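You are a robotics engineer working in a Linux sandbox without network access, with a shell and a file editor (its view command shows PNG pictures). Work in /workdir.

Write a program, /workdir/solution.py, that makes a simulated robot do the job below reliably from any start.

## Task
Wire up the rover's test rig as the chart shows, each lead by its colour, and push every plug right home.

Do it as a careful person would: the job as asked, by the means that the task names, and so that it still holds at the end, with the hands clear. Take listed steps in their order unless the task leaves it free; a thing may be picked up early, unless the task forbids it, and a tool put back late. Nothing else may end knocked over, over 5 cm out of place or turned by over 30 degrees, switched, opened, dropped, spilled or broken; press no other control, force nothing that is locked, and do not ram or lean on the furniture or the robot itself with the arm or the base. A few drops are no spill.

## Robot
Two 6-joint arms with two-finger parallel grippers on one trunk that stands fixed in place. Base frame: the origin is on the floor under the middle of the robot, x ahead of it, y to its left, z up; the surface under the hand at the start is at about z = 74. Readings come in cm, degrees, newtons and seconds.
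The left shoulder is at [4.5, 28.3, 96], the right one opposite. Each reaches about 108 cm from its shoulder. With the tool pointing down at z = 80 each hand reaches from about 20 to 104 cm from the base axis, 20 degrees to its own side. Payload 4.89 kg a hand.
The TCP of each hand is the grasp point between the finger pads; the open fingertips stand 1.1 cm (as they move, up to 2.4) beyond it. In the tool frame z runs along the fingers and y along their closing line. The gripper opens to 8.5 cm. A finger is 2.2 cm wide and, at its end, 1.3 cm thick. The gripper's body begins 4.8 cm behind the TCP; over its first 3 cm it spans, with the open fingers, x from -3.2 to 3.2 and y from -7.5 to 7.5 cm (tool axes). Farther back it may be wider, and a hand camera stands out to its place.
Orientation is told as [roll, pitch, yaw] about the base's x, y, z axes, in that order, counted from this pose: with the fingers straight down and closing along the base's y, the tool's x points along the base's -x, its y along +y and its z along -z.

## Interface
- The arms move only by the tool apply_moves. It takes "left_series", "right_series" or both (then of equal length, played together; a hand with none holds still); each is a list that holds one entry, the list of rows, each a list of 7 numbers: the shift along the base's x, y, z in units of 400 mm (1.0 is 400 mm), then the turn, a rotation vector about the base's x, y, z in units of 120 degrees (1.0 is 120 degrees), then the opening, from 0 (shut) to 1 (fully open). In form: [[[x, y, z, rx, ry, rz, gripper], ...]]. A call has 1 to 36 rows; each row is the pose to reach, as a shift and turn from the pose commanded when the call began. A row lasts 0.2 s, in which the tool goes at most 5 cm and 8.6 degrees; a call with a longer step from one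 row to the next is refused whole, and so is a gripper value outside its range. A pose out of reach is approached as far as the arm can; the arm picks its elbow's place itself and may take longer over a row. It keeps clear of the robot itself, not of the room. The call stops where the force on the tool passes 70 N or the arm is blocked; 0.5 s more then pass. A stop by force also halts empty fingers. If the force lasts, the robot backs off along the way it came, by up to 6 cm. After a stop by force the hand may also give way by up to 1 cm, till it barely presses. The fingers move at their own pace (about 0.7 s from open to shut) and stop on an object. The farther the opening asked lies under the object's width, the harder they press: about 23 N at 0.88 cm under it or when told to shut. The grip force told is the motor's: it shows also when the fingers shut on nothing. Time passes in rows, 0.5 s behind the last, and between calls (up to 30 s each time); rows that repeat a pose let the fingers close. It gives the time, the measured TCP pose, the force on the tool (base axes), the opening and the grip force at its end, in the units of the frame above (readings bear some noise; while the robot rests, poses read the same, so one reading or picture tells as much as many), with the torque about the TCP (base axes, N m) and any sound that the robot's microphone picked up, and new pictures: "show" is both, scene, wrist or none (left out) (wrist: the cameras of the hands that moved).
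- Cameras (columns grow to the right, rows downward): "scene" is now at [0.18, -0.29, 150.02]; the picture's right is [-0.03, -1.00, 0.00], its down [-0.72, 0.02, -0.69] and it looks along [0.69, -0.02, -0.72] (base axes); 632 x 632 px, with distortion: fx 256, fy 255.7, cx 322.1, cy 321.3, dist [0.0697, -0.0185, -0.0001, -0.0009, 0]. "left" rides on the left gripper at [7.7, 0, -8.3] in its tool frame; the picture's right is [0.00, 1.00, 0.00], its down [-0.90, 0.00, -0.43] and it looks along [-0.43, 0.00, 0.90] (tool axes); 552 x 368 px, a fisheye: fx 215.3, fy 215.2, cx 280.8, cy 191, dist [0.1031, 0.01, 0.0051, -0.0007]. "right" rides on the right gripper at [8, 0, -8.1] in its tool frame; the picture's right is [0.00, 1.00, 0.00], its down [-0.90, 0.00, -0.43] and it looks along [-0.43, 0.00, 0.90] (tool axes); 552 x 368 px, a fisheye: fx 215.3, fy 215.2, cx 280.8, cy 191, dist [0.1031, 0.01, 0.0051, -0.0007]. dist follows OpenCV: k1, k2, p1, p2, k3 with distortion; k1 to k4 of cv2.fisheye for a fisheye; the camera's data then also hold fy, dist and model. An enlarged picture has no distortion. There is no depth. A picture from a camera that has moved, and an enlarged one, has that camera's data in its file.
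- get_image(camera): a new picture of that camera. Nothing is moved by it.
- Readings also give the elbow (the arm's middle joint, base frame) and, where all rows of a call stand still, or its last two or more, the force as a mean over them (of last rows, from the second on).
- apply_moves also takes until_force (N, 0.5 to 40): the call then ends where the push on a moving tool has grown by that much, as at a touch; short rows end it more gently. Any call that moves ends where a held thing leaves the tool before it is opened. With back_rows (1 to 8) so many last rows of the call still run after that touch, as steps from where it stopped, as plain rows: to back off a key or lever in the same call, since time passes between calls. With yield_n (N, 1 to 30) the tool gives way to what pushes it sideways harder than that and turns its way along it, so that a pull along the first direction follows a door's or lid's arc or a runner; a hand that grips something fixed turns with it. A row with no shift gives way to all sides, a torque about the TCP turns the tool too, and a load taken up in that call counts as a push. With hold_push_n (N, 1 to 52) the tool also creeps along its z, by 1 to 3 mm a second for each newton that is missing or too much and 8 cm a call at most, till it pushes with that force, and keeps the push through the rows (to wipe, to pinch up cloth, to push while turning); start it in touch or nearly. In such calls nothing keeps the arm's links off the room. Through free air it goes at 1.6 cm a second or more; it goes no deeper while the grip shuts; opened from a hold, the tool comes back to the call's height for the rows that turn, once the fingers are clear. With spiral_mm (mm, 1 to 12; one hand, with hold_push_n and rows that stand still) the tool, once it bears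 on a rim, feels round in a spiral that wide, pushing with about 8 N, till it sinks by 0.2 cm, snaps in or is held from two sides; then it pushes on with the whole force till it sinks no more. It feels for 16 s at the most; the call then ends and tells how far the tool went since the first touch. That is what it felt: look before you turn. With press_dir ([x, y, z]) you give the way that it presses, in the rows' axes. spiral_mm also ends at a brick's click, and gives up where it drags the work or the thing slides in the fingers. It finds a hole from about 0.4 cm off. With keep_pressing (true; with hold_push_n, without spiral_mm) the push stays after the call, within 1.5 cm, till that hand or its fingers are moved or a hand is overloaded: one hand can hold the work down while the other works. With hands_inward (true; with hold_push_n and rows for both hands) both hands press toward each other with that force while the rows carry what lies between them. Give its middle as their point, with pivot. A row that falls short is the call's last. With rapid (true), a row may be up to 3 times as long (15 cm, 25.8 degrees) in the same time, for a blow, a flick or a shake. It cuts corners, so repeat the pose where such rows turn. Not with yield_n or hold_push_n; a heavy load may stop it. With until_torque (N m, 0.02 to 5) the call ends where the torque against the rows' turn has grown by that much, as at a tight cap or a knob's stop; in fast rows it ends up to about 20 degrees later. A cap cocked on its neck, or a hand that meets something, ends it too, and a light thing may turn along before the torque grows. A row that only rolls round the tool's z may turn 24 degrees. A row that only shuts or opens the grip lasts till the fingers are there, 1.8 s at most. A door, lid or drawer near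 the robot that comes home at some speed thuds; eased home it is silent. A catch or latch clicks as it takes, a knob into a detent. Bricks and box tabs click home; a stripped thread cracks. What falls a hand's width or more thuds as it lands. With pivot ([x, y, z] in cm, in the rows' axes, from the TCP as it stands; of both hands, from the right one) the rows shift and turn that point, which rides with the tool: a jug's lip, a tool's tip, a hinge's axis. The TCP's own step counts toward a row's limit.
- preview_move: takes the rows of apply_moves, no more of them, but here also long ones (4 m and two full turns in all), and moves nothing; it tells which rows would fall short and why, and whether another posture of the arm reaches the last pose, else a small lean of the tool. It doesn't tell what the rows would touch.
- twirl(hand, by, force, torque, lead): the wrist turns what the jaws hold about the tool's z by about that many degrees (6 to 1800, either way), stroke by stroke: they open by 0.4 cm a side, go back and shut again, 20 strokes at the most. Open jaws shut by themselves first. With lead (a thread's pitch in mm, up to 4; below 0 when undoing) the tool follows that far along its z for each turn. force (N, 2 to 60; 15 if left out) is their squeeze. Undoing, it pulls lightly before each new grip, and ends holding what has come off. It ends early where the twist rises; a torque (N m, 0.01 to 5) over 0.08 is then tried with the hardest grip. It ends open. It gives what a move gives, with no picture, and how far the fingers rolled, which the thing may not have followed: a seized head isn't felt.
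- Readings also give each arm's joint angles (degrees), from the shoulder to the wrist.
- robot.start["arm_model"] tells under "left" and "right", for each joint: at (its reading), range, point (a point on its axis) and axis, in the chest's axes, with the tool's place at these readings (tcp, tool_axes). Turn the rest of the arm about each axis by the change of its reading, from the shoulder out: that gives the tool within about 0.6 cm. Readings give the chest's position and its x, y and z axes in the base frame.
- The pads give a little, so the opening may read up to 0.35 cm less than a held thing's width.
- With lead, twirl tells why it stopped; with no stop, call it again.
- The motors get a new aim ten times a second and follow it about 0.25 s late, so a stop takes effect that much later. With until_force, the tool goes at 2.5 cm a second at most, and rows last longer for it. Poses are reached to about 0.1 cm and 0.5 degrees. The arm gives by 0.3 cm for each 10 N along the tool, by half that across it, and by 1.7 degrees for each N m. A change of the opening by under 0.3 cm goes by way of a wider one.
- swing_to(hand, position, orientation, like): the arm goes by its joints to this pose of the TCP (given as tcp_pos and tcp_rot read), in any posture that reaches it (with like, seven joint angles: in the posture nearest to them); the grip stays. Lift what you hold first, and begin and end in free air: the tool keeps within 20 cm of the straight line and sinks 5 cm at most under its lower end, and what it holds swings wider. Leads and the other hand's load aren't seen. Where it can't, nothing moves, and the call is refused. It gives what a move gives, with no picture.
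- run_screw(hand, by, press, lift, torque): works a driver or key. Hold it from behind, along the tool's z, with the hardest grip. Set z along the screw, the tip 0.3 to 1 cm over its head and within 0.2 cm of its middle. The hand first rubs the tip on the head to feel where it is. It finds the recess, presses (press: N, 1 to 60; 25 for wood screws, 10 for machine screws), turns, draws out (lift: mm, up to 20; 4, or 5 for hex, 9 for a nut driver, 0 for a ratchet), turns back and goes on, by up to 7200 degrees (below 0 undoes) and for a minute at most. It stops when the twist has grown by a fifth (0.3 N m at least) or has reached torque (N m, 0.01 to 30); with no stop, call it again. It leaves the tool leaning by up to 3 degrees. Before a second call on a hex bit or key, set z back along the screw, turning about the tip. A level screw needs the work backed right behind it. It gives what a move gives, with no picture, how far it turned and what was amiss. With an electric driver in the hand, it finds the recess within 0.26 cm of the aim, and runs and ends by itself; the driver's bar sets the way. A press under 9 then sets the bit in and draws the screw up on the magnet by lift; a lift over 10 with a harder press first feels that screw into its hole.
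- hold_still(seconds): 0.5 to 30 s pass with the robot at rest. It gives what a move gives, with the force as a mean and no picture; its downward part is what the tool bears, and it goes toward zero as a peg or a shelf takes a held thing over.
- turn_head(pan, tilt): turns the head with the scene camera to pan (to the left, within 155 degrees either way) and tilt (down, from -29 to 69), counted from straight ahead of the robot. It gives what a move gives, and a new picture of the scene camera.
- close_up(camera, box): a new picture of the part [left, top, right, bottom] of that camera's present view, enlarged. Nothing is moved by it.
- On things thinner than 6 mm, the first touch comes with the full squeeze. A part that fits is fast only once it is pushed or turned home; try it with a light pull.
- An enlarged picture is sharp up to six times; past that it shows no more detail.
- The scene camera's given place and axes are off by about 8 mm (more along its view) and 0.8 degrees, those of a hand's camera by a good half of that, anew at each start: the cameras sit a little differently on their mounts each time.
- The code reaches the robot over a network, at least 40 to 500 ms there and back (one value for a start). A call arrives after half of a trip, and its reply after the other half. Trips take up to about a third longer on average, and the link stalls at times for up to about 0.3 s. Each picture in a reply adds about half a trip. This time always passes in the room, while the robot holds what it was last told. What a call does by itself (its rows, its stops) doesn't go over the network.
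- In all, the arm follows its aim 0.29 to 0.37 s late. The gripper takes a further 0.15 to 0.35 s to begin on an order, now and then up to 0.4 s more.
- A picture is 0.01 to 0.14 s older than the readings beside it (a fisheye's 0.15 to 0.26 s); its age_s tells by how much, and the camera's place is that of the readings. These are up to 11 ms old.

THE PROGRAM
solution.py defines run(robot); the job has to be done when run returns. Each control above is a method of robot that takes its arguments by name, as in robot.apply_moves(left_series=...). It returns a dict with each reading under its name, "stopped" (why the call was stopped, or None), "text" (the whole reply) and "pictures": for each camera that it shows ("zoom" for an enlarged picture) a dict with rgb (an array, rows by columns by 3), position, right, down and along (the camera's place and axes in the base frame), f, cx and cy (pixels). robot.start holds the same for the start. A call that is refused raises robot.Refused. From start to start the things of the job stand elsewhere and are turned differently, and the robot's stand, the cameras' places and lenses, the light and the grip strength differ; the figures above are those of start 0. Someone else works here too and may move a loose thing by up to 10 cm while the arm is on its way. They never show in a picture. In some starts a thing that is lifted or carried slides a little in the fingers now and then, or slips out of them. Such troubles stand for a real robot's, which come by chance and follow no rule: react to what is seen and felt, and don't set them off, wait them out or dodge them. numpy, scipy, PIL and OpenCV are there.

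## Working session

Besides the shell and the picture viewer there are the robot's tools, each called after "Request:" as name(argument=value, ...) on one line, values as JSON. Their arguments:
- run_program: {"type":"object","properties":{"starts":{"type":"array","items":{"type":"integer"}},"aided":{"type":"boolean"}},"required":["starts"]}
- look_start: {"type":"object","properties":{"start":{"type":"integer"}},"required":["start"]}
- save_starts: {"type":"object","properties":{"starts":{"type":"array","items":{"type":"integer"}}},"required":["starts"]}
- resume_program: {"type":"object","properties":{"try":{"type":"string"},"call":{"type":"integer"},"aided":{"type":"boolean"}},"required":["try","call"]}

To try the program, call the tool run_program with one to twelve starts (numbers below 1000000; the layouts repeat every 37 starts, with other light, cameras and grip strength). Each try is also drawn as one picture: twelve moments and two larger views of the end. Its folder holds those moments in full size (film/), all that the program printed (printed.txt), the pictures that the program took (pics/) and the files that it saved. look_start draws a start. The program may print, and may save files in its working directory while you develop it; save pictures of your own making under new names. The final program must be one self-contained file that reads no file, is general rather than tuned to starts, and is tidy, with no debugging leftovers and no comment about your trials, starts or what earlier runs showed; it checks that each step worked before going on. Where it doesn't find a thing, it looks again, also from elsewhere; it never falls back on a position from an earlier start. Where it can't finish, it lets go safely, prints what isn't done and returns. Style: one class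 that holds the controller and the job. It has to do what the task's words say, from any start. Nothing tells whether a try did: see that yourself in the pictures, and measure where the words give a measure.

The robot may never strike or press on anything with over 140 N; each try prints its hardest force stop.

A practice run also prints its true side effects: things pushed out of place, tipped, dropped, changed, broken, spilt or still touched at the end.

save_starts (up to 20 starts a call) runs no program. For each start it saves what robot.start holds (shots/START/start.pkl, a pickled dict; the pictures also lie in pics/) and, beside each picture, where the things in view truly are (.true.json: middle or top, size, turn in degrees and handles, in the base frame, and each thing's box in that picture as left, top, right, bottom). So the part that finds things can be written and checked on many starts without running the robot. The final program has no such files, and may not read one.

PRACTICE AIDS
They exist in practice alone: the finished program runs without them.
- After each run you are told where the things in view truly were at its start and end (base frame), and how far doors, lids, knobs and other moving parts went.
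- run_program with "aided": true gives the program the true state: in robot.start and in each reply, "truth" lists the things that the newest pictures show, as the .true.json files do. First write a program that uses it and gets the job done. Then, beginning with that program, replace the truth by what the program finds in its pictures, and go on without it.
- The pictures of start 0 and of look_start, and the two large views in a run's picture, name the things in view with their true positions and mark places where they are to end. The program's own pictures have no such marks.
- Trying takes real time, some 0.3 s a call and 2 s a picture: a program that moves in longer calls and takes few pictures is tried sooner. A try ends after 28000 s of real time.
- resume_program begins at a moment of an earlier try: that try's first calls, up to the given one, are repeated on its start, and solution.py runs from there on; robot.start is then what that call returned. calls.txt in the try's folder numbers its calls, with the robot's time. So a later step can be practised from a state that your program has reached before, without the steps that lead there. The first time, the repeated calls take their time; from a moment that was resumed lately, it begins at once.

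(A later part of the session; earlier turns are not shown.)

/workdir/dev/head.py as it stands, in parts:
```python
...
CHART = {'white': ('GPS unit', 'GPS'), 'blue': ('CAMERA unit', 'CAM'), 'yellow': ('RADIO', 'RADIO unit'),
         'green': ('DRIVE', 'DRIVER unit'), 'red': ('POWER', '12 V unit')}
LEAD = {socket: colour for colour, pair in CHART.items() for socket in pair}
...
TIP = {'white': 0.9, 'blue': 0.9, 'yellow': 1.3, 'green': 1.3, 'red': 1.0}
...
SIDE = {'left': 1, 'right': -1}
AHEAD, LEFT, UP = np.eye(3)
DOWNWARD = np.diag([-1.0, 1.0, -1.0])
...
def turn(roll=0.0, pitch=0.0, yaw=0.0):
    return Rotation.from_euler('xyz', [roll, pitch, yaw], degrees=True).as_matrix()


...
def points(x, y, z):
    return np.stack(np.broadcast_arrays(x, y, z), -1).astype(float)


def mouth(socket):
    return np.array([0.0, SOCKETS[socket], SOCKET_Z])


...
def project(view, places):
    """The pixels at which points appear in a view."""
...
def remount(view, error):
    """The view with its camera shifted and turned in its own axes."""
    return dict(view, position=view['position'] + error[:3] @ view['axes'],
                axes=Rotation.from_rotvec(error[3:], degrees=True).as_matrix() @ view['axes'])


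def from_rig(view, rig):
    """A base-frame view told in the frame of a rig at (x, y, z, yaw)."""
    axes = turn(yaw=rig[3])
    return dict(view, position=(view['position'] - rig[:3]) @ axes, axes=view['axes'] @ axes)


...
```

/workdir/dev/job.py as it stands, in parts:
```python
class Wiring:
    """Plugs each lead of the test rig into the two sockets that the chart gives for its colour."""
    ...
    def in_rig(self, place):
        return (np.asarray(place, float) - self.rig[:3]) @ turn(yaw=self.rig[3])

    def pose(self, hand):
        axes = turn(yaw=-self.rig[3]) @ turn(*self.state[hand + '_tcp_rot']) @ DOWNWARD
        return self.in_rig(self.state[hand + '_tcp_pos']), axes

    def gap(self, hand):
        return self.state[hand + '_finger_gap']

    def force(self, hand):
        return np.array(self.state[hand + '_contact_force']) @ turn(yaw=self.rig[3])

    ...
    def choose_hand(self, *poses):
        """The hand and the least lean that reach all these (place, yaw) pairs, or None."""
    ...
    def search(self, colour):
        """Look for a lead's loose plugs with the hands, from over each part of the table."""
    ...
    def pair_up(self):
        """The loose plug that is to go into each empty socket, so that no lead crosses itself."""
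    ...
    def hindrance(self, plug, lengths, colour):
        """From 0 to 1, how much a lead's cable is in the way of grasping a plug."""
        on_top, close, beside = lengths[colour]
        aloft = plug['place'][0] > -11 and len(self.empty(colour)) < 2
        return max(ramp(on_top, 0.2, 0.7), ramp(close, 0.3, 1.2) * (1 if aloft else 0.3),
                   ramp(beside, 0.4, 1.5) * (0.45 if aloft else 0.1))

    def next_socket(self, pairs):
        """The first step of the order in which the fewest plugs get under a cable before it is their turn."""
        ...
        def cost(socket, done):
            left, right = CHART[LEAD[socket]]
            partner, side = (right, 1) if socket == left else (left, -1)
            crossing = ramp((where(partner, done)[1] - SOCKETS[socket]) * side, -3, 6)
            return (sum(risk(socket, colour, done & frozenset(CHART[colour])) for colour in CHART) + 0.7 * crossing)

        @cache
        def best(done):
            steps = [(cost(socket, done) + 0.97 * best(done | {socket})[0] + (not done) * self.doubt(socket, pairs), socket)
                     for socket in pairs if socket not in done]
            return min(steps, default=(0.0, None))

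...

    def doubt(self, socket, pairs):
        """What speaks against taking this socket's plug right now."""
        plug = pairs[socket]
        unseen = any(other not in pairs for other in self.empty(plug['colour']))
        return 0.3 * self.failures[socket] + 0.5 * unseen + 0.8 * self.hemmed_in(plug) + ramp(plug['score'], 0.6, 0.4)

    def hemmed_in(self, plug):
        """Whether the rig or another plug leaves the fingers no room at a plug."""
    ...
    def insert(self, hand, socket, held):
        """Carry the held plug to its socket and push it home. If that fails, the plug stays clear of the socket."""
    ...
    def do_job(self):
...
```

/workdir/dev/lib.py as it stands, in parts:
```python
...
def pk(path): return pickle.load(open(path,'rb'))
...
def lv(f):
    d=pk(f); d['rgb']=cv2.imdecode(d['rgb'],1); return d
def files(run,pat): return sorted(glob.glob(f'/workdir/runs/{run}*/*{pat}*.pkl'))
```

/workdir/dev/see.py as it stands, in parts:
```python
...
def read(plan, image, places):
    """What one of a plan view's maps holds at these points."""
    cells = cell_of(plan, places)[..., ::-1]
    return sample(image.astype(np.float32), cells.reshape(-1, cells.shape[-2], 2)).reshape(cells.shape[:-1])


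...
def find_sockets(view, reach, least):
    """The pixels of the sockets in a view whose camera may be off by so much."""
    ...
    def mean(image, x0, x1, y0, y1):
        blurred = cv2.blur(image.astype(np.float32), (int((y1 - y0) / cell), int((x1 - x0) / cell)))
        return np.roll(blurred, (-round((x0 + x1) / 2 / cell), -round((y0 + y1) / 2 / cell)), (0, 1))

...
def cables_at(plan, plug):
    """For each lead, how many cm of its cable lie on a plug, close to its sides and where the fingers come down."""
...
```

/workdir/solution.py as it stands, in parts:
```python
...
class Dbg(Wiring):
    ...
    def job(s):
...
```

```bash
            on = lambda image, shape: read(plan, image, put(shape + place[2] * UP, place, yaw)).mean()
            cost = (10 * on(others, between) + 5 * on(others, fingers) + 5 * on(plan['tint'][plug['colour']], flanks)
                    + 2 * (1 - on(plan['tint'][plug['colour']], zone((-1, 1), (0, 0), 0))) + 0.03 * k
                    + ramp(place[0], -6, -4) + (k < 6) * 0.3 * (self.failures[socket] % 2))
            choices.append((cost, k, place, yaw))
        _, k, place, yaw = min(choices)
        swing = -np.clip(plug['yaw'], -40, 40) * (k < 8)
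        swing = np.clip(facing(yaw) + swing, -100, 100) - facing(yaw)
        spot = self.free_spot(plug, plug['yaw'] + swing, socket, hand, lean, least=3.5, most=10)
        if self.pinch(hand, place, facing(yaw), lean, 0.06, gap=1.4):
            here, axes = self.pose(hand)
            goal = spot + turn(yaw=swing) @ (here - plug['place'])
            self.move(hand, here + 0.4 * UP, goal + 0.4 * UP, axes=turn(yaw=swing) @ axes, step=0.5, until_force=5)
            self.shift(hand, -0.3 * UP, step=0.3, until_force=3)
            self.let_go(hand, gap=1.4)

    def holds(self, hand):
        return 1.55 < self.gap(hand) < 2.05

    def refit(self, hand, colour, held, view):
        """How the plug sits in the fingers now, given how it sat before: its place and axes in the tool's frame."""
        place, axes = self.pose(hand)
        expected = (place + axes @ held[0], axes @ held[1])
        fit = fit_plug(view, colour, self.grey[hand], *expected, [0.2, 0.15, 0, 0, 0, 0])
        slid = fit_plug(view, colour, self.grey[hand], *expected, [0.45, 0.12, 0.3, 0, 9, 0])
        if slid['fit'] > fit['fit'] + 0.08 or abs(fit['change'][0]) > 0.3:
            fit = slid
        return ((fit['place'] - place) @ axes, axes.T @ fit['axes']) if fit['fit'] > 0.45 else None

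    def fetch(self, socket, plug):
        """Take a loose plug to its socket, or to a better place if it can't go there at once. Tell if it is home."""
        colour, seat = plug['colour'], mouth(socket) - BODY * AHEAD
        direct = self.choose_hand((plug['place'], facing(plug['yaw'])), (seat, 0))
        hand, lean = direct or self.choose_hand((plug['place'], facing(plug['yaw']))) or (None, 0)
        seen = hand and self.hover(hand, lean, plug)
        if not seen:
            return False
        plug, plan = seen
        lengths = cables_at(plan, plug)
        covered = max(self.hindrance(plug, lengths, lead) for lead in CHART) > 0.5
        clearance = 0.48 if max(length[2] for length in lengths.values()) > 0.3 else 0.14
        middle = plug['place'] - 0.12 * turn(yaw=plug['yaw'])[:, 0]
        shun = (covered or self.hemmed_in(plug)) and self.failures[socket] % 4 < 3
        if shun or not self.pinch(hand, middle, facing(plug['yaw']), lean, clearance):
            self.tow(hand, lean, plug, plan, socket)
            return False
        place, axes = self.pose(hand)
        if 1.05 < self.gap(hand) <= 1.55:
            self.topple(hand, plug, socket, lean)
            return False
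        if self.holds(hand) and (direct is None or facing(plug['yaw']) != plug['yaw']):
            yaw = 0 if facing(plug['yaw']) == plug['yaw'] else np.copysign(80, plug['yaw'])
            self.lay_down(hand, self.free_spot(plug, yaw, socket, hand, lean), turn(yaw=yaw - plug['yaw']) @ axes, place[2])
            return False
        held = ((plug['place'] - place) @ axes * [1, 0, 1], tool_axes(0, lean).T)
        held = self.holds(hand) and self.refit(hand, colour, held, self.look_at_grip(hand))
        if not held:
            self.let_go(hand)
            return False
        if self.insert(hand, socket, held):
            return True
        if self.holds(hand):
            here = dict(plug, place=self.pose(hand)[0] * [1, 1, 0] + BODY * UP)
            self.lay_down(hand, self.free_spot(here, 0, socket, hand, lean), tool_axes(0, lean), place[2])
        else:
            self.let_go(hand)
        return False

    def insert(self, hand, socket, held):
        """Carry the held plug to its socket and push it home. If that fails, the plug stays clear of the socket."""
        colour, target = LEAD[socket], mouth(socket)
        before = lambda gap: target - (BODY[0] + TIP[colour] + gap) * AHEAD - held[1].T @ held[0]
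        if not self.travel(hand, before(1.6), held[1].T, height=6.7, step=0.5, until_force=6):
            return False
        for attempt in range(4):
            self.settle(hand, before(1.6), held[1].T)
            view = self.look_at_grip(hand)
            held = self.holds(hand) and self.refit(hand, colour, held, view)
            if not held or not -0.2 < held[1][0, 2] < 0.45:
                return False
            seen = find_socket(view, socket, 0.45)
            if seen is not None:
                target = mouth(socket) + (seen - mouth(socket)) * [0, 1, 0.5]
            gap = 0.4 if attempt else 0.3
            self.move(hand, before(gap), axes=held[1].T, step=0.5, until_force=8)
            if not self.settle(hand, before(gap), held[1].T):
                return False
            self.heard = ''
            if attempt:
                ahead = turn(yaw=self.rig[3]) @ AHEAD
                self.move(hand, rest=2, hold_push_n=17, spiral_mm=5, press_dir=ahead.tolist())
            else:
                self.move(hand, before(-TIP[colour] - 0.5), step=0.15, until_force=16)
            place, axes = self.pose(hand)
            depth = (place + axes @ (held[0] + held[1][:, 0] * (BODY[0] + TIP[colour])))[0]
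            if 'snap' in self.heard or depth > 0.55:
                self.press_home(hand)
                return True
            self.shift(hand, -AHEAD, step=0.3)
            self.move(hand, before(1.6), axes=held[1].T, step=0.5)
        return False

    def press_home(self, hand):
        """Push the held plug against its stop, take the load off it and let go."""
        self.shift(hand, 1.2 * AHEAD, step=0.1, until_force=max(4, 20 + min(self.force(hand)[0], 0)))
        for _ in range(2):
            if np.linalg.norm(self.force(hand)) > 3:
                self.shift(hand, self.force(hand) * [0.015, 0.015, 0.025], rest=1)
        self.let_go(hand)

    # Checking

    def inspect(self, socket):
        """Look at a plug in its socket and push it again unless it is plainly home. Tell whether it is in."""
        colour, seat = LEAD[socket], mouth(socket) - BODY * AHEAD
        hand, lean = self.choose_hand((seat, 0))
        self.take_hand(hand)
        for _ in range(3):
            self.travel(hand, seat + [-1, 0, 8.5], tool_axes(0, lean), height=11, gap=OPEN, step=4.5, rest=2)
            view = self.look(hand, seat + points([2.5, -6, 0, 0], [0, 0, 3.5, -3.5], 0))
            grey = self.grey.get(hand, self.table['grey'])
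            fit = fit_plug(view, colour, grey, seat, np.eye(3), [0.4, 0.15, 0.06, 0, 3, 3])
            if fit['fit'] < 0.4:
                break
            if (fit['place'] + BODY[0] * fit['axes'][:, 0])[0] > -0.2:
                return True
            if self.pinch(hand, fit['place'] - 0.2 * AHEAD, 0, lean, SOCKET_Z - 0.5):
                self.press_home(hand)
        self.seated.discard(socket)
        return False

    def wire(self):
        for _ in range(50):
            if len(self.seated) == len(SOCKETS) and all([self.inspect(socket) for socket in SOCKETS]):
                return
            self.survey()
            for colour, sockets in CHART.items():
                if sum(plug['colour'] == colour and plug['score'] > 0.6 for plug in self.loose) > len(self.empty(colour)):
                    for socket in self.seated.intersection(sockets):
                        self.inspect(socket)
            if not self.pair_up():
                for colour in filter(self.empty, CHART):
                    self.search(colour)
            pairs = {socket: plug for socket, plug in self.pair_up().items() if self.failures[socket] < 12}
            if not pairs:
                return
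            socket = self.next_socket(pairs)
            if self.fetch(socket, pairs[socket]):
                self.seated.add(socket)
            else:
                self.failures[socket] += 1

    def do_job(self):
        try:
            self.take_hand(None)
            if self.find_rig():
                self.wire()
            else:
                print('The rig was not found.')
        except self.robot.Refused as refusal:
            print('A move was refused:', refusal)
        for hand in SIDE:
            if self.grip[hand] == 0:
                self.shift(hand, (2.6 - self.pose(hand)[0][2]) * UP, step=0.4, until_force=3)
                self.let_go(hand)
            self.park(hand)
        missing = [f'{LEAD[socket]} lead in {socket}' for socket in SOCKETS if socket not in self.seated]
        print('Not done: ' + ', '.join(missing) if missing else 'All ten plugs are home.')


def run(robot):
    Wiring(robot).do_job()
E
python3 - <<'E'
s=open('/workdir/dev/head.py').read()
s=s.replace("import cv2\n","from functools import cache\n\nimport cv2\n",1)
s=s.replace('''def project(view''','''def facing(yaw):
    """The yaw of a hand that grasps a thing lying at this yaw, with its camera away from the rig."""
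    return yaw if abs(yaw) <= 100 else yaw - np.copysign(180, yaw)


def project(view''',1)
open('/workdir/dev/head.py','w').write(s)
E
python3 -c "
import pickle; s=pickle.load(open('/workdir/shots/7/start.pkl','rb')); print(list(s)); print(s['chest position'])"; python3 --version
```

```text
/dev/vda        252G  1.7G   80G   3% /
['stopped', 'text', 'time_s', 'left_tcp_pos', 'left_tcp_rot', 'left_contact_force', 'left_ft_torque', 'left_finger_gap', 'left_gripper_force', 'left_joint angles', 'left_elbow', 'right_tcp_pos', 'right_tcp_rot', 'right_contact_force', 'right_ft_torque', 'right_finger_gap', 'right_gripper_force', 'right_joint angles', 'right_elbow', 'chest position', 'chest axes', 'head pan, tilt', 'pictures', 'arm_model']
[0.0, -0.01, 96.0]
Python 3.13.15
```

```bash
cd /workdir; python3 - <<'E'
s=open('dev/job.py').read()
a=s.index("        @cache\n        def best(done)"); b=s.index("    def doubt")
s=s[:a]+'''        def total(socket, done):
            return cost(socket, done) + 0.97 * rest(done | {socket})

        @cache
        def rest(done):
            return min((total(socket, done) for socket in pairs if socket not in done), default=0.0)

        return min(pairs, key=lambda socket: total(socket, frozenset()) + self.doubt(socket, pairs))

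'''+s[b:]
open('dev/job.py','w').write(s)
E
cat > dev/dbg.py <<'E'


import pickle, sys, traceback
np.set_printoptions(precision=2,suppress=True,linewidth=250)
LOG=open('log.txt','w',buffering=1)
def fmt(a):
    if isinstance(a,dict):
        if 'tint' in a or 'rgb' in a: return '<pic>'
        if 'yaw' in a: return '%s%s y%.0f s%.2f'%(a['colour'][0],a['place'][:2],a['yaw'],a['score'])
        if 'fit' in a: return 'fit%.2f %s'%(a['fit'],a['change'])
        return '{'+' '.join('%s:%s'%(k,fmt(v)) for k,v in a.items())+'}'
    if isinstance(a,(tuple,list)): return '('+' '.join(map(fmt,a))+')'
    if isinstance(a,np.ndarray) and a.shape==(3,3): return 'R%s'%Rotation.from_matrix(a if a[2,2]>0 else a@DOWNWARD).as_euler('xyz',degrees=True).round(1)
    if isinstance(a,float): return '%.2f'%a
    return str(a)
class Spy:
    def __init__(s,robot,w): s.r=robot; s.w=w; s.start=robot.start; s.Refused=robot.Refused; s.calls=0
    def __getattr__(s,name):
        def call(**k):
            r=getattr(s.r,name)(**k); s.calls+=1
            if r.get('truth'): s.w.tr=r['truth']
            heard=[l for l in r['text'].split('\n') if l.startswith('heard')]
            if name=='apply_moves':
                h='left' if 'left_series' in k else 'right'; s.w.state.update(r)
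                opts={a:b for a,b in k.items() if 'series' not in a and a!='press_dir'}
                if r['stopped'] or heard or 'spiral_mm' in k or k.get('until_force',0)>9:
                    s.w.log('     mv',h[0],opts,s.w.pose(h),'F',s.w.force(h),'gap',s.w.gap(h),str(r['stopped'])[:110],*heard)
            return r
        return call
class Dbg(Wiring):
    n=0; tr=None
    def __init__(s,robot): Wiring.__init__(s,Spy(robot,s))
    def log(s,*a): print('%4.0f c%d'%(s.state['time_s'],s.robot.calls),*map(fmt,a),file=LOG)
    def true_plugs(s):
        out=[]
        for t in s.tr or []:
            if t['name'].endswith(' plug'):
                c=t['name'].split()[0]; y=t.get('yaw',0)+90
                out.append(dict(colour=c,yaw=y-s.rig[3],score=t.get('tilt',0),place=s.in_rig(np.array(t['centre'])+turn(yaw=y)[:,0]*(0.5-TIP[c]/2))))
        return out
    def near(s,c,p):
        T=[t for t in s.true_plugs() if t['colour']==c]
        if not T: return ''
        t=min(T,key=lambda t:np.linalg.norm(t['place']-p))
        return 'err%s tyaw%.0f tilt%.0f'%(p-t['place'],t['yaw'],t['score'])
    def look(s,camera,places):
        v=Wiring.look(s,camera,places); s.n+=1
        f=sys._getframe(1); tag=f.f_code.co_name
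        if tag=='look_at_grip': tag=f.f_back.f_code.co_name
        d=dict(v,camera=camera,plugs=s.true_plugs(),tcp={h:s.pose(h) for h in SIDE},seated=set(s.seated),rig=s.rig,grey=dict(s.grey),rgb=cv2.imencode('.png',v['rgb'])[1])
        pickle.dump(d,open('%03d_%s.pkl'%(s.n,tag),'wb')); s.log('   pic',s.n,tag)
        return v
    def sight(s,camera,*a):
        r=Wiring.sight(s,camera,*a)
        if camera=='scene' or not r: s.log('sight',camera,r,len(s.sightings[-1][2]) if r else 0,s.rig,s.mount)
        return r
    def survey(s):
        Wiring.survey(s)
        e=[min([np.linalg.norm((t['place']-p['place'])[:2]) for t in s.true_plugs() if t['colour']==p['colour']],default=-1) for p in s.loose]
        s.log('survey',len(s.seated),s.loose,np.array(e).round(1))
    def hover(s,hand,lean,plug):
        r=Wiring.hover(s,hand,lean,plug)
        if r: s.log('  hover',hand,lean,r[0],s.near(plug['colour'],r[0]['place']),{c:l for c,l in cables_at(r[1],r[0]).items() if l.max()>.1},'hem',s.hemmed_in(r[0]))
        else: s.log('  hover lost')
        return r
    def refit(s,hand,colour,held,view):
        r=Wiring.refit(s,hand,colour,held,view); p,A=s.pose(hand)
        s.log('  refit',r,s.near(colour,p+A@r[0]) if r else '')
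        return r
def _wrap(name,pre):
    def f(s,*a,**k):
        if pre: s.log(name.upper(),*a)
        r=getattr(Wiring,name)(s,*a,**k)
        s.log('  '+name,*([] if pre else a),'->',r,*([s.gap(a[0]),s.pose(a[0])[0]] if name in('pinch','press_home') else []))
        return r
    setattr(Dbg,name,f)
for n in ('fetch','tow','lay_down','topple','search','inspect'): _wrap(n,1)
for n in ('pinch','free_spot','press_home'): _wrap(n,0)
def _wrapf(name):
    g=globals()[name]
    def f(*a,**k):
        r=g(*a,**k)
        if sys._getframe(1).f_code.co_name!='find_sockets' and W[0].table is not None: W[0].log('     '+name,r if name=='fit_plug' or r is None else r-mouth(a[1]))
        return r
    globals()[name]=f
W=[None]
_wrapf('fit_plug'); _wrapf('find_socket')
def run(robot):
    W[0]=w=Dbg(robot)
    try: w.do_job()
    except Exception: w.log(traceback.format_exc()); print(traceback.format_exc()[-600:]); return
    w.look('scene',points([0,0,-26,-26],[34,-42,34,-42],0))
    w.log('END',w.failures,[(t['colour'][0],t['place'],round(t['yaw']),t['score']) for t in w.true_plugs()])
    print('t=%.0f'%w.state['time_s'],{k:v for k,v in w.failures.items() if v})
E
cat > dev/mk.sh <<'E'
#!/bin/bash
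cd /workdir/dev
cat head.py see.py job.py > clean.py
if [ "$1" = clean ]; then cp clean.py ../solution.py; else cat clean.py dbg.py > ../solution.py; fi
python3 -m pyflakes clean.py 2>/dev/null; python3 -c "import ast;ast.parse(open('../solution.py').read())"; awk 'length>125{print FILENAME": "FNR}' clean.py
E
chmod +x dev/mk.sh; dev/mk.sh
cat > dev/t5.py <<'E'
import sys,time; sys.path.insert(0,'/workdir/dev')
from lib import pk,lv,files,sheet
exec(open('/workdir/dev/clean.py').read())
np.set_printoptions(precision=2,suppress=True,linewidth=200)
class R: pass
for f in files('010','scene'):
    n=f.split('start')[1].split('/')[0]
    r=R(); r.start=pk(f'/workdir/shots/{n}/start.pkl'); w=Wiring(r)
    v=lv(f); w.rig=v['rig']-[0,0,2.9,0]
    t0=time.time()
    found=find_sockets(from_rig(v,w.rig),3.6,0.08); t1=time.time()
    w.close_up=lambda *a:v
    cs=[lv(g) for g in files('010_start'+n+'/','') if 0]
    rig=w.rig.copy()
    P=np.array([mouth(s) for s in found]); px=np.array(list(found.values()))
    fit=least_squares(lambda x:np.r_[(project(from_rig(remount(v,x),rig),P)-px).ravel(),.5*x],np.zeros(6),loss='cauchy',f_scale=.7)
    w.mount['scene']=fit.x; w.take_hand=lambda h:0
    w.survey(); t2=time.time()
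    T=[(t['name'].split()[0],w.in_rig(np.array(t['centre']))) for t in v['truth'] if t['name'].endswith('plug')]
    e=[min([p['place']-q for c,q in T if c==p['colour']],key=np.linalg.norm)[:2] for p in w.loose]
    print(n,len(found),abs(fit.fun[:-6]).mean().round(2),fit.x,len(w.loose),np.mean(e,0),np.abs(e).max(0),'%.1f %.1f'%(t1-t0,t2-t1))
    pairs=w.pair_up(); order=[]
    print('   next',w.next_socket(pairs),'%.1f'%(time.time()-t2),[(s,c,round(float(w.hindrance(p,cables_at(w.table,p),c)),2)) for s,p in pairs.items() for c in CHART if w.hindrance(p,cables_at(w.table,p),c)>.05],'hem',[s for s,p in pairs.items() if w.hemmed_in(p)],[w.choose_hand((p['place'],p['yaw']),(mouth(s)-1.5*AHEAD,0)) for s,p in pairs.items() if (w.choose_hand((p['place'],p['yaw']),(mouth(s)-1.5*AHEAD,0)) or (0,1))[1]])
E
python3 dev/t5.py
```

```text
10 7 0.45 [-0.18  0.25 -0.25  0.41  0.62  0.93] 10 [ 0.2  -0.05] [0.33 0.18] 0.4 0.9
   next GPS 0.2 [('RADIO', 'green', 0.1), ('RADIO unit', 'green', 0.06)] hem [] [('right', 7), ('right', 14)]
11 9 0.1 [-0.16 -0.04  0.96  0.24  0.35 -0.37] 10 [0.08 0.14] [0.31 0.28] 0.5 0.9
   next DRIVE 0.2 [] hem [] []
13 10 0.15 [ 0.73  0.    0.66  0.13 -0.61  0.05] 10 [ 0.23 -0.01] [0.45 0.17] 0.4 0.9
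   next 12 V unit 0.2 [('CAMERA unit', 'white', 0.15), ('CAM', 'white', 0.2)] hem [] []
15 10 0.06 [-0.06  0.08 -0.16  0.04  0.16  0.44] 10 [0.04 0.05] [0.18 0.17] 0.4 1.0
   next GPS unit 0.2 [] hem [] []
16 9 0.11 [-0.02 -0.22  1.14 -0.1   0.48 -0.41] 10 [0.13 0.03] [0.23 0.12] 0.5 0.9
   next GPS 0.2 [] hem [] []
3 10 0.09 [ 0.19 -0.22 -0.03 -0.31  0.38 -0.06] 10 [0.03 0.05] [0.24 0.14] 0.5 0.9
   next RADIO unit 0.2 [] hem [] []
5 10 0.13 [-0.4   0.04 -0.12  0.04  0.52  0.18] 10 [0.13 0.06] [0.23 0.19] 0.5 0.9
   next DRIVER unit 0.2 [] hem ['RADIO unit'] []
7 10 0.16 [ 0.25  0.03 -1.09  0.02  0.06  0.24] 10 [0.1  0.04] [0.23 0.16] 0.7 1.0
   next GPS unit 0.2 [('CAMERA unit', 'white', 0.09), ('RADIO unit', 'yellow', 0.1)] hem ['RADIO'] [('right', 7), ('right', 14)]
```

Request:
run_program(starts=[0,3,5,7,10,11,13,15], aided=true)

```text
start 0: the program ran to its end; ended at 554 s after 296 calls; force stops 0; side effects: none; picture: runs/011_start0/film.png
truly, at the start (base frame, cm): white lead middle [64.0, 4.8, 74.3]; white plug middle [75.2, 10.8, 74.6], turned -75.0 degrees; white plug middle [76.7, 5.4, 74.6], turned -75.0 degrees; blue lead middle [58.8, 17.7, 74.3]; blue plug middle [70.7, 22.2, 74.6], turned -82.0 degrees; blue plug middle [71.5, 16.7, 74.6], turned -82.0 degrees; yellow lead middle [62.9, -18.1, 74.3]; yellow plug middle [74.4, -12.3, 74.6], turned -76.0 degrees; yellow plug middle [75.8, -17.7, 74.6], turned -76.0 degrees; green lead middle [63.9, -4.9, 74.3]; green plug middle [75.9, -0.1, 74.6], turned -80.0 degrees; green plug middle [76.9, -5.6, 74.6], turned -80.0 degrees; red lead middle [64.9, -31.2, 74.3]; red plug middle [75.5, -24.0, 74.6], turned -68.0 degrees; red plug middle [77.5, -29.2, 74.6], turned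 -68.0 degrees
truly, at the end (base frame, cm): white lead middle [70.9, 16.3, 75.2]; white plug middle [82.9, 24.0, 76.6], turned -89.0 degrees; white plug middle [82.9, 9.1, 76.8], turned -90.0 degrees; blue lead middle [70.8, 11.8, 75.3]; blue plug middle [82.9, 16.1, 76.8], turned -90.0 degrees; blue plug middle [82.9, 5.4, 76.8], turned -91.0 degrees; yellow lead middle [71.0, -6.2, 75.3]; yellow plug middle [83.1, 1.5, 76.8], turned -90.0 degrees; yellow plug middle [83.1, -12.9, 76.9], turned -90.0 degrees; green lead middle [71.3, -11.5, 75.4]; green plug middle [83.1, -2.3, 76.8], turned -90.0 degrees; green plug middle [83.2, -20.9, 76.8], turned -90.0 degrees; red lead middle [71.8, -17.4, 75.5]; red plug middle [83.0, -6.1, 76.8], turned -90.0 degrees; red plug middle [83.0, -29.0, 76.9], turned -90.0 degrees
All ten plugs are home.
t=553 {}

start 3: the program ran to its end; ended at 1033 s after 565 calls; force stops 0; side effects: none; picture: runs/011_start3/film.png
truly, at the start (base frame, cm): white lead middle [59.9, 9.5, 74.4]; white plug middle [72.3, 7.1, 74.6], turned -111.0 degrees; white plug middle [70.3, 1.9, 74.6], turned -113.0 degrees; blue lead middle [59.4, 17.3, 74.4]; blue plug middle [72.0, 19.6, 74.6], turned -91.0 degrees; blue plug middle [71.6, 14.3, 74.6], turned -95.0 degrees; yellow lead middle [55.3, -21.8, 74.3]; yellow plug middle [66.5, -15.0, 74.6], turned -75.0 degrees; yellow plug middle [68.0, -20.7, 74.7], turned -70.0 degrees; green lead middle [57.3, -3.2, 74.3]; green plug middle [70.2, -2.9, 74.6], turned -101.0 degrees; green plug middle [69.1, -8.4, 74.6], turned -101.0 degrees; red lead middle [60.5, -26.6, 74.4]; red plug middle [72.2, -31.9, 74.6], turned -121.0 degrees; red plug middle [68.7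, -36.2, 74.6], turned -126.0 degrees
truly, at the end (base frame, cm): white lead middle [66.1, 10.6, 75.3]; white plug middle [77.9, 19.0, 76.8], turned -90.0 degrees; white plug middle [77.9, 4.1, 76.8], turned -90.0 degrees; blue lead middle [66.3, 8.6, 75.5]; blue plug middle [77.9, 11.0, 76.8], turned -90.0 degrees; blue plug middle [77.9, 0.4, 76.8], turned -91.0 degrees; yellow lead middle [67.4, -15.2, 75.4]; yellow plug middle [78.0, -3.6, 76.8], turned -85.0 degrees; yellow plug middle [78.2, -18.0, 76.8], turned -90.0 degrees; green lead middle [66.5, -16.7, 75.5]; green plug middle [78.1, -7.3, 76.8], turned -90.0 degrees; green plug middle [78.1, -26.0, 76.8], turned -90.0 degrees; red lead middle [68.8, -23.2, 75.6]; red plug middle [78.0, -34.0, 76.8], turned -90.0 degrees; red plug middle [78.0, -11.1, 76.8], turned -88.0 degrees
All ten plugs are home.
t=1032 {'GPS unit': 1, 'RADIO': 1, 'POWER': 3, 'DRIVER unit': 7}

start 5: the program ran to its end; ended at 519 s after 296 calls; force stops 0; side effects: none; picture: runs/011_start5/film.png
truly, at the start (base frame, cm): white lead middle [58.2, 18.3, 74.4]; white plug middle [70.6, 21.3, 74.6], turned -86.0 degrees; white plug middle [70.6, 15.8, 74.7], turned -90.0 degrees; blue lead middle [58.6, 30.9, 74.3]; blue plug middle [71.4, 31.3, 74.6], turned -101.0 degrees; blue plug middle [70.3, 25.8, 74.6], turned -101.0 degrees; yellow lead middle [63.8, -7.7, 74.3]; yellow plug middle [73.9, 0.2, 74.6], turned -65.0 degrees; yellow plug middle [76.3, -4.8, 74.6], turned -65.0 degrees; green lead middle [60.8, 13.9, 74.3]; green plug middle [73.8, 11.0, 74.6], turned -117.0 degrees; green plug middle [70.5, 6.1, 74.6], turned -107.0 degrees; red lead middle [60.5, -19.9, 74.3]; red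 plug middle [72.7, -16.3, 74.6], turned -86.0 degrees; red plug middle [73.1, -21.8, 74.6], turned -86.0 degrees
truly, at the end (base frame, cm): white lead middle [66.0, 26.3, 75.4]; white plug middle [77.9, 34.0, 76.8], turned -90.0 degrees; white plug middle [77.9, 19.1, 76.8], turned -90.0 degrees; blue lead middle [65.8, 21.6, 75.3]; blue plug middle [77.9, 26.0, 76.8], turned -90.0 degrees; blue plug middle [77.9, 15.3, 76.8], turned -90.0 degrees; yellow lead middle [66.2, 2.8, 75.4]; yellow plug middle [78.1, 11.5, 76.8], turned -90.0 degrees; yellow plug middle [78.1, -3.0, 76.9], turned -90.0 degrees; green lead middle [66.4, -0.4, 75.4]; green plug middle [78.1, 7.7, 76.8], turned -90.0 degrees; green plug middle [78.1, -11.0, 76.8], turned -90.0 degrees; red lead middle [66.8, -7.4, 75.5]; red plug middle [78.0, 3.9, 76.8], turned -90.0 degrees; red plug middle [78.0, -19.0, 76.8], turned -90.0 degrees
All ten plugs are home.
t=519 {}

start 7: the program ran to its end; ended at 600 s after 352 calls; force stops 0; side effects: none; picture: runs/011_start7/film.png
truly, at the start (base frame, cm): white lead middle [71.2, 21.1, 74.3]; white plug middle [83.9, 20.9, 74.6], turned -103.0 degrees; white plug middle [82.6, 15.5, 74.6], turned -103.0 degrees; blue lead middle [63.0, 25.7, 74.4]; blue plug middle [75.8, 25.7, 74.6], turned -103.0 degrees; blue plug middle [74.5, 20.2, 74.6], turned -104.0 degrees; yellow lead middle [63.0, -8.5, 74.3]; yellow plug middle [75.6, -2.3, 74.6], turned -67.0 degrees; yellow plug middle [73.4, -5.7, 74.6], turned -52.0 degrees; green lead middle [72.6, 3.3, 74.3]; green plug middle [84.4, 2.9, 74.6], turned -89.0 degrees; green plug middle [84.5, -2.7, 74.6], turned -89.0 degrees; red lead middle [72.1, -15.8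, 74.3]; red plug middle [84.8, -14.1, 74.6], turned -95.0 degrees; red plug middle [84.1, -19.5, 74.6], turned -100.0 degrees
truly, at the end (base frame, cm): white lead middle [76.0, 25.4, 75.5]; white plug middle [87.9, 34.0, 76.8], turned -90.0 degrees; white plug middle [87.9, 19.1, 76.8], turned -90.0 degrees; blue lead middle [76.0, 22.7, 75.3]; blue plug middle [87.9, 26.0, 76.8], turned -90.0 degrees; blue plug middle [87.9, 15.3, 76.9], turned -90.0 degrees; yellow lead middle [76.0, 3.8, 75.4]; yellow plug middle [88.1, 11.5, 76.8], turned -90.0 degrees; yellow plug middle [88.1, -3.0, 76.8], turned -90.0 degrees; green lead middle [77.0, 1.3, 75.6]; green plug middle [88.1, 7.7, 76.8], turned -90.0 degrees; green plug middle [88.1, -10.9, 76.8], turned -92.0 degrees; red lead middle [76.9, -7.6, 75.2]; red plug middle [88.0, 3.9, 76.8], turned -90.0 degrees; red plug middle [88.0, -19.0, 76.8], turned -90.0 degrees
All ten plugs are home.
t=599 {'RADIO': 1, 'POWER': 2}

start 10: the program ran to its end; ended at 583 s after 342 calls; force stops 0; side effects: none; picture: runs/011_start10/film.png
truly, at the start (base frame, cm): white lead middle [68.9, -4.4, 74.3]; white plug middle [79.8, 2.1, 74.6], turned -72.0 degrees; white plug middle [81.6, -3.2, 74.6], turned -72.0 degrees; blue lead middle [68.9, 17.5, 74.3]; blue plug middle [81.5, 19.3, 74.6], turned -95.0 degrees; blue plug middle [81.0, 13.7, 74.6], turned -95.0 degrees; yellow lead middle [60.9, -12.2, 74.3]; yellow plug middle [73.8, -13.2, 74.6], turned -107.0 degrees; yellow plug middle [72.1, -18.5, 74.7], turned -107.0 degrees; green lead middle [72.7, -18.5, 74.3]; green plug middle [85.2, -15.1, 74.6], turned -87.0 degrees; green plug middle [85.4, -20.7, 74.6], turned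 -87.0 degrees; red lead middle [59.8, -30.7, 74.2]; red plug middle [71.4, -25.2, 74.6], turned -77.0 degrees; red plug middle [72.6, -30.7, 74.6], turned -77.0 degrees
truly, at the end (base frame, cm): white lead middle [76.0, 6.5, 75.3]; white plug middle [87.9, 14.0, 76.8], turned -90.0 degrees; white plug middle [87.9, -0.8, 76.8], turned -90.0 degrees; blue lead middle [75.7, 1.0, 75.4]; blue plug middle [87.9, 6.0, 76.8], turned -90.0 degrees; blue plug middle [87.9, -4.7, 76.8], turned -90.0 degrees; yellow lead middle [76.8, -18.7, 75.4]; yellow plug middle [88.1, -8.5, 76.8], turned -89.0 degrees; yellow plug middle [88.1, -23.1, 76.8], turned -87.0 degrees; green lead middle [76.4, -20.9, 75.4]; green plug middle [88.2, -12.2, 76.8], turned -90.0 degrees; green plug middle [88.2, -30.9, 76.8], turned -90.0 degrees; red lead middle [76.9, -27.6, 75.5]; red plug middle [88.0, -16.1, 76.8], turned -90.0 degrees; red plug middle [88.0, -39.0, 76.8], turned -90.0 degrees
All ten plugs are home.
t=582 {'CAM': 1, 'DRIVER unit': 1}

start 11: the program ran to its end; ended at 638 s after 299 calls; force stops 0; side effects: none; picture: runs/011_start11/film.png
truly, at the start (base frame, cm): white lead middle [63.3, 23.6, 74.3]; white plug middle [76.0, 25.0, 74.6], turned -96.0 degrees; white plug middle [75.4, 19.4, 74.6], turned -96.0 degrees; blue lead middle [65.0, 36.8, 74.3]; blue plug middle [77.7, 36.6, 74.6], turned -104.0 degrees; blue plug middle [76.4, 31.1, 74.6], turned -104.0 degrees; yellow lead middle [62.6, -0.9, 74.3]; yellow plug middle [75.4, -2.8, 74.6], turned -111.0 degrees; yellow plug middle [73.4, -8.0, 74.6], turned -111.0 degrees; green lead middle [63.9, 11.1, 74.3]; green plug middle [76.7, 9.3, 74.6], turned -110.0 degrees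; green plug middle [74.8, 4.0, 74.6], turned -110.0 degrees; red lead middle [56.9, -15.1, 74.3]; red plug middle [69.5, -13.3, 74.6], turned -94.0 degrees; red plug middle [69.1, -18.9, 74.6], turned -94.0 degrees
truly, at the end (base frame, cm): white lead middle [70.9, 26.2, 75.1]; white plug middle [82.8, 34.0, 76.7], turned -87.0 degrees; white plug middle [82.9, 19.2, 76.8], turned -90.0 degrees; blue lead middle [70.7, 20.3, 75.4]; blue plug middle [82.9, 26.0, 76.8], turned -90.0 degrees; blue plug middle [82.9, 15.3, 76.8], turned -90.0 degrees; yellow lead middle [71.0, 3.8, 75.3]; yellow plug middle [83.1, 11.5, 76.8], turned -90.0 degrees; yellow plug middle [83.1, -2.9, 76.8], turned -90.0 degrees; green lead middle [71.3, -1.7, 75.4]; green plug middle [83.1, 7.7, 76.8], turned -90.0 degrees; green plug middle [83.1, -10.9, 76.8], turned -90.0 degrees; red lead middle [71.9, -7.4, 75.4]; red plug middle [83.0, 3.9, 76.8], turned -90.0 degrees; red plug middle [83.0, -19.0, 76.8], turned -90.0 degrees
All ten plugs are home.
t=637 {}

start 13: the program ran to its end; ended at 974 s after 539 calls; force stops 0; side effects: none; picture: runs/011_start13/film.png
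truly, at the start (base frame, cm): white lead middle [62.9, 10.7, 74.3]; white plug middle [75.6, 13.4, 74.6], turned -97.0 degrees; white plug middle [74.9, 7.8, 74.6], turned -97.0 degrees; blue lead middle [53.9, 10.2, 74.2]; blue plug middle [65.7, 15.0, 74.6], turned -80.0 degrees; blue plug middle [66.6, 9.5, 74.6], turned -80.0 degrees; yellow lead middle [66.9, -15.9, 74.4]; yellow plug middle [77.8, -10.0, 74.6], turned -75.0 degrees; yellow plug middle [79.9, -14.0, 74.6], turned -74.0 degrees; green lead middle [64.7, -0.8, 74.3]; green plug middle [77.6, 0.9, 74.6], turned -95.0 degrees; green plug middle [77.1, -4.7, 74.6], turned -95.0 degrees; red lead middle [66.3, -21.5, 74.3]; red plug middle [79.1, -21.6, 74.6], turned -102.0 degrees; red plug middle [77.8, -27.0, 74.6], turned -103.0 degrees
truly, at the end (base frame, cm): white lead middle [70.8, 16.0, 75.3]; white plug middle [82.9, 24.0, 76.8], turned -90.0 degrees; white plug middle [82.6, 9.2, 76.6], turned -94.0 degrees; blue lead middle [69.2, 16.5, 74.8]; blue plug middle [82.9, 16.0, 76.8], turned -90.0 degrees; blue plug middle [78.3, 8.4, 74.6], turned -118.0 degrees; yellow lead middle [71.7, -6.0, 75.9]; yellow plug middle [83.1, 1.5, 76.8], turned -90.0 degrees; yellow plug middle [83.0, -12.9, 76.8], turned -94.0 degrees; green lead middle [71.3, -11.9, 75.4]; green plug middle [83.1, -2.3, 76.8], turned -90.0 degrees; green plug middle [83.1, -21.0, 76.8], turned -91.0 degrees; red lead middle [71.9, -17.7, 75.6]; red plug middle [82.9, -6.1, 76.9], turned -90.0 degrees; red plug middle [83.0, -29.0, 76.8], turned -90.0 degrees
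Not done: blue lead in CAM
t=972 {'CAM': 12, 'POWER': 4, 'RADIO unit': 2}

start 15: the program ran to its end; ended at 551 s after 328 calls; force stops 0; side effects: none; picture: runs/011_start15/film.png
truly, at the start (base frame, cm): white lead middle [54.4, 0.9, 74.3]; white plug middle [66.7, -1.5, 74.6], turned -111.0 degrees; white plug middle [65.1, -6.1, 74.6], turned -112.0 degrees; blue lead middle [60.1, 8.4, 74.3]; blue plug middle [72.0, 12.1, 74.6], turned -85.0 degrees; blue plug middle [73.1, 6.6, 74.6], turned -86.0 degrees; yellow lead middle [60.9, -24.1, 74.3]; yellow plug middle [73.8, -23.4, 74.6], turned -100.0 degrees; yellow plug middle [72.9, -28.9, 74.6], turned -100.0 degrees; green lead middle [57.1, -14.6, 74.3]; green plug middle [69.8, -12.1, 74.6], turned -91.0 degrees; green plug middle [69.7, -17.7, 74.6], turned -91.0 degrees; red lead middle [53.3, -35.1, 74.3]; red plug middle [66.0, -34.3, 74.6], turned -99.0 degrees; red plug middle [65.2, -39.8, 74.6], turned -99.0 degrees
truly, at the end (base frame, cm): white lead middle [66.2, 4.9, 75.4]; white plug middle [77.9, 14.0, 76.8], turned -90.0 degrees; white plug middle [77.9, -0.9, 76.8], turned -89.0 degrees; blue lead middle [65.8, 1.8, 75.4]; blue plug middle [77.9, 6.0, 76.8], turned -90.0 degrees; blue plug middle [77.9, -4.6, 76.8], turned -90.0 degrees; yellow lead middle [66.0, -16.3, 75.3]; yellow plug middle [78.1, -8.5, 76.8], turned -90.0 degrees; yellow plug middle [78.1, -22.9, 76.8], turned -90.0 degrees; green lead middle [66.3, -21.6, 75.4]; green plug middle [78.1, -12.3, 76.8], turned -90.0 degrees; green plug middle [78.2, -31.0, 76.8], turned -90.0 degrees; red lead middle [66.9, -27.4, 75.5]; red plug middle [78.0, -16.1, 76.8], turned -90.0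 degrees; red plug middle [78.0, -39.0, 76.8], turned -90.0 degrees
All ten plugs are home.
t=550 {'CAMERA unit': 1, 'CAM': 1}
```

```bash
cd /workdir; head -42 runs/011_start0/log.txt | cut -c1-260; echo ...; grep -n "INSPECT" -A3 runs/011_start0/log.txt | grep -v "pic\|--" | head -12 | cut -c1-200; tail -1 runs/011_start0/log.txt
```

```text
  52 c30 sight scene True 10 [84.49  1.51 74.   -0.03] {left:[-0.55  0.02 -0.23 -0.09 -0.04  0.76] right:[ 0.43  0.99 -0.54  0.41  0.07 -0.64] scene:[ 0.03  0.1   0.04  0.23  0.25 -0.37]}
  52 c31    pic 1 survey
  52 c31 survey 0 (w[-7.62  4.  ] y18 s0.83 w[-9.    9.38] y15 s0.79 b[-12.62  15.25] y9 s0.87 b[-13.5   20.75] y9 s0.86 y[-10.   -13.88] y15 s0.78 y[ -8.5  -19.38] y12 s0.78 g[-8.5  -1.62] y9 s0.80 g[-7.62 -7.25] y9 s0.79 r[ -6.75 -30.75] y21 s0.83 r[ -8.75 -
  52 c31 FETCH DRIVE g[-8.5  -1.62] y9 s0.80
  60 c33    pic 2 hover
  60 c33      fit_plug fit0.62 [ 0.08  0.03 -0.   -0.    0.    0.35]
  60 c33   hover right 0 g[-8.61 -1.64] y9 s0.90 err[0.13 0.   0.05] tyaw10 tilt90 {} hem False
  70 c39   pinch right [-8.73 -1.66  0.65] 9.35 0 0.14 -> True 1.77 [-8.77 -1.68  2.66]
  70 c40    pic 3 fetch
  70 c40      fit_plug fit0.83 [-0.01 -0.06  0.   -0.    0.    0.  ]
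  70 c40      fit_plug fit0.84 [-0.01 -0.06 -0.02  0.    1.13  0.  ]
  70 c40   refit ([-0.15 -0.06  2.01] R[0. 0. 0.]) err[ 0.13 -0.08 -0.05] tyaw9 tilt90
  80 c45    pic 4 insert
  80 c45      fit_plug fit0.75 [ 0.06  0.02 -0.    0.    0.   -0.  ]
  80 c45      fit_plug fit0.80 [ 0.17  0.03 -0.18 -0.   -1.52  0.  ]
  80 c45   refit ([-0.21 -0.04  2.01] R[ 0.  0. -0.]) err[ 0.13 -0.03 -0.06] tyaw0 tilt90
  80 c45      find_socket [ 0.   -0.01  0.02]
  90 c50      mv r {until_force:16} ([-1.54 -3.73  4.87] R[-0.1  0.8  0. ]) F [-11.9   -3.71  -1.2 ] gap 1.77 None heard: snap
  92 c51      mv r {until_force:8.10} ([-1.54 -3.73  4.86] R[-0.2  0.6  0. ]) F [ 0.1 -0.2 -1.7] gap 1.77 stopped in row 5 (right hand): the force on the tool changed by as much as was asked; the commanded pose now l
  96 c54   press_home right -> None 2.61 [-1.5  -3.7  12.12]
  96 c54   fetch -> True
 100 c56    pic 5 survey
 100 c56 survey 1 (w[-7.62  4.  ] y18 s0.82 w[-9.    9.38] y15 s0.80 b[-12.62  15.25] y9 s0.87 b[-13.5   20.75] y9 s0.86 y[-10.   -13.88] y15 s0.78 y[ -8.5  -19.38] y12 s0.78 g[-7.38 -7.25] y18 s0.80 r[ -6.75 -30.75] y21 s0.83 r[ -8.75 -25.5 ] y21 s0.82) [0.2 
 100 c56 FETCH GPS w[-7.62  4.  ] y18 s0.82
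 105 c58    pic 6 hover
 105 c58      fit_plug fit0.92 [-0.05 -0.07 -0.    0.    0.    0.05]
 105 c58   hover left 0 w[-7.66  3.92] y15 s0.79 err[0.09 0.03 0.05] tyaw15 tilt90 {} hem False
 114 c63   pinch left [-7.78  3.89  0.65] 15.05 0 0.14 -> True 1.78 [-7.85  3.85  2.5 ]
 114 c64    pic 7 fetch
 114 c64      fit_plug fit0.97 [ 0.06 -0.02 -0.    0.   -0.   -0.  ]
 114 c64      fit_plug fit0.97 [ 0.07 -0.02 -0.02 -0.    0.53  0.  ]
 114 c64   refit ([-0.26 -0.02  1.85] R[0. 0. 0.]) err[ 0.15  0.01 -0.05] tyaw15 tilt90
 124 c69    pic 8 insert
 124 c69      fit_plug fit0.85 [ 0.03  0.02 -0.   -0.    0.    0.  ]
 124 c69      fit_plug fit0.85 [ 0.03  0.02  0.   -0.    0.4  -0.  ]
 124 c69   refit ([-0.29 -0.    1.85] R[0. 0. 0.]) err[0.22 0.04 0.01] tyaw0 tilt90
 124 c69      find_socket [ 0.   -0.01  0.02]
 134 c74      mv l {until_force:16} ([-1.66  7.6   4.68] R[ 0.   0.5 -0.3]) F [-9.3   0.69 -0.5 ] gap 1.78 None heard: snap
 136 c75      mv l {until_force:10.70} ([-1.62  7.59  4.67] R[ 0.1  0.4 -0.2]) F [-1.   1.2  0.2] gap 1.78 stopped in row 6 (left hand): the force on the tool changed by as much as was asked; the commanded pose now li
 140 c78   press_home left -> None 2.61 [-1.56  7.54 11.74]
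 140 c78   fetch -> True
 144 c80    pic 9 survey
...
202: 511 c272 INSPECT GPS unit
204- 517 c275      fit_plug fit0.86 [-0.11 -0.03 -0.01 -0.   -0.15  0.67]
205- 517 c275   inspect -> True
206: 517 c275 INSPECT CAMERA unit
208- 520 c277      fit_plug fit0.76 [ 0.09  0.05 -0.   -0.    0.54  0.34]
209- 520 c277   inspect -> True
210: 520 c277 INSPECT GPS
212- 523 c279      fit_plug fit0.95 [ 0.11 -0.03  0.   -0.   -0.16 -0.27]
213- 523 c279   inspect -> True
214: 523 c279 INSPECT CAM
216- 526 c281      fit_plug fit0.84 [ 0.04  0.02 -0.   -0.    0.15 -1.26]
217- 526 c281   inspect -> True
 553 c296 END {GPS unit:0 CAMERA unit:0 GPS:0 CAM:0 RADIO:0 DRIVE:0 POWER:0 RADIO unit:0 DRIVER unit:0 12 V unit:0} ((w [-1.55 22.49  2.6 ] 1 96) (w [-1.55  7.59  2.8 ] 0 90) (b [-1.55 14.59  2.8 ] 0 90) (b [-1.54  3.89  2.8 ] -1 89) (y [-1.54 -0.01  2.8 ] 0 90) (y [ -1.53 -14.41   2.9 ] 0 89) (g [-1.54 -3.81  2.8 ] 0 90) (g [ -1.43 -22.41   2.8 ] 0 90) (r [-1.49 -7.61  2.8 ] 0 90) (r [ -1.47 -30.51   2.9 ] 0 88))
```

```bash
cd /workdir; cat > dev/tilts.py <<'E'
exec(open('/workdir/dev/tl.py').read())
import glob,re
for d in sorted(glob.glob('/workdir/runs/%s*'%sys.argv[1])):
    last={}; out=[]
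    log=open(d+'/log.txt').read().split('\n'); act={}; cur=''
    for l in log:
        m=re.search(r'(FETCH|INSPECT) ([A-Z0-9]+( V)?( unit)?)',l)
        if m: cur=m.group(1)[0]+':'+m.group(2)
        if ' TOW ' in l: cur+='+tow'
        m=re.search(r'pic (\d+)',l)
        if m: act[int(m.group(1))]=cur
        if 'survey ' in l and 'pic' not in l: pass
    for f in sorted(glob.glob(d+'/[0-9]*.pkl')):
        v=pk(f); n=int(f.split('/')[-1][:3])
        for s in v['seated']:
            T=[t for t in v['plugs'] if t['colour']==LEAD[s] and np.linalg.norm(t['place']-mouth(s)+1.5*AHEAD)<1.2]
            if not T: continue
            t=T[0]; st=np.array([t['score']-90,t['yaw'],10*(t['place'][0]+1.5)])
            if np.abs(st-last.get(s,0)).max()>=2.4: out.append('  %s tilt%d yaw%.0f x%.1f at pic %d (%s)'%(s,*st[:2],st[2]/10,n,act.get(n))); last[s]=st
    print(d.split('/')[-1]); print('\n'.join(out))
E
python3 dev/tilts.py 011
```

```text
011_start0
  GPS unit tilt6 yaw1 x-0.1 at pic 21 (F:GPS unit)
011_start10
  RADIO unit tilt-1 yaw4 x-0.1 at pic 43 (F:DRIVER unit+tow)
011_start11
  GPS unit tilt6 yaw1 x0.0 at pic 39 (F:CAMERA unit)
011_start13
  GPS tilt4 yaw-1 x-0.1 at pic 31 (F:CAM+tow)
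  RADIO unit tilt0 yaw-4 x-0.1 at pic 56 (F:POWER)
  GPS tilt5 yaw-4 x-0.4 at pic 74 (F:CAM+tow)
011_start15

011_start3
  12 V unit tilt4 yaw-0 x-0.1 at pic 23 (F:POWER)
  POWER tilt0 yaw4 x-0.2 at pic 47 (F:DRIVER unit)
  RADIO unit tilt3 yaw-0 x-0.1 at pic 51 (F:DRIVER unit+tow)
  RADIO tilt0 yaw3 x0.0 at pic 53 (F:DRIVER unit+tow)
  RADIO tilt-2 yaw6 x-0.1 at pic 55 (F:DRIVER unit+tow)
  12 V unit tilt0 yaw-1 x-0.2 at pic 55 (F:DRIVER unit+tow)
  RADIO unit tilt0 yaw8 x-0.4 at pic 55 (F:DRIVER unit+tow)
  12 V unit tilt0 yaw-0 x-0.5 at pic 61 (F:POWER+tow)
  POWER tilt-2 yaw-0 x0.0 at pic 68 (F:POWER)
  12 V unit tilt0 yaw-0 x-0.1 at pic 72 (F:12 V unit)
  RADIO unit tilt0 yaw-0 x0.0 at pic 91 (I:RADIO unit)
011_start5

011_start7
```

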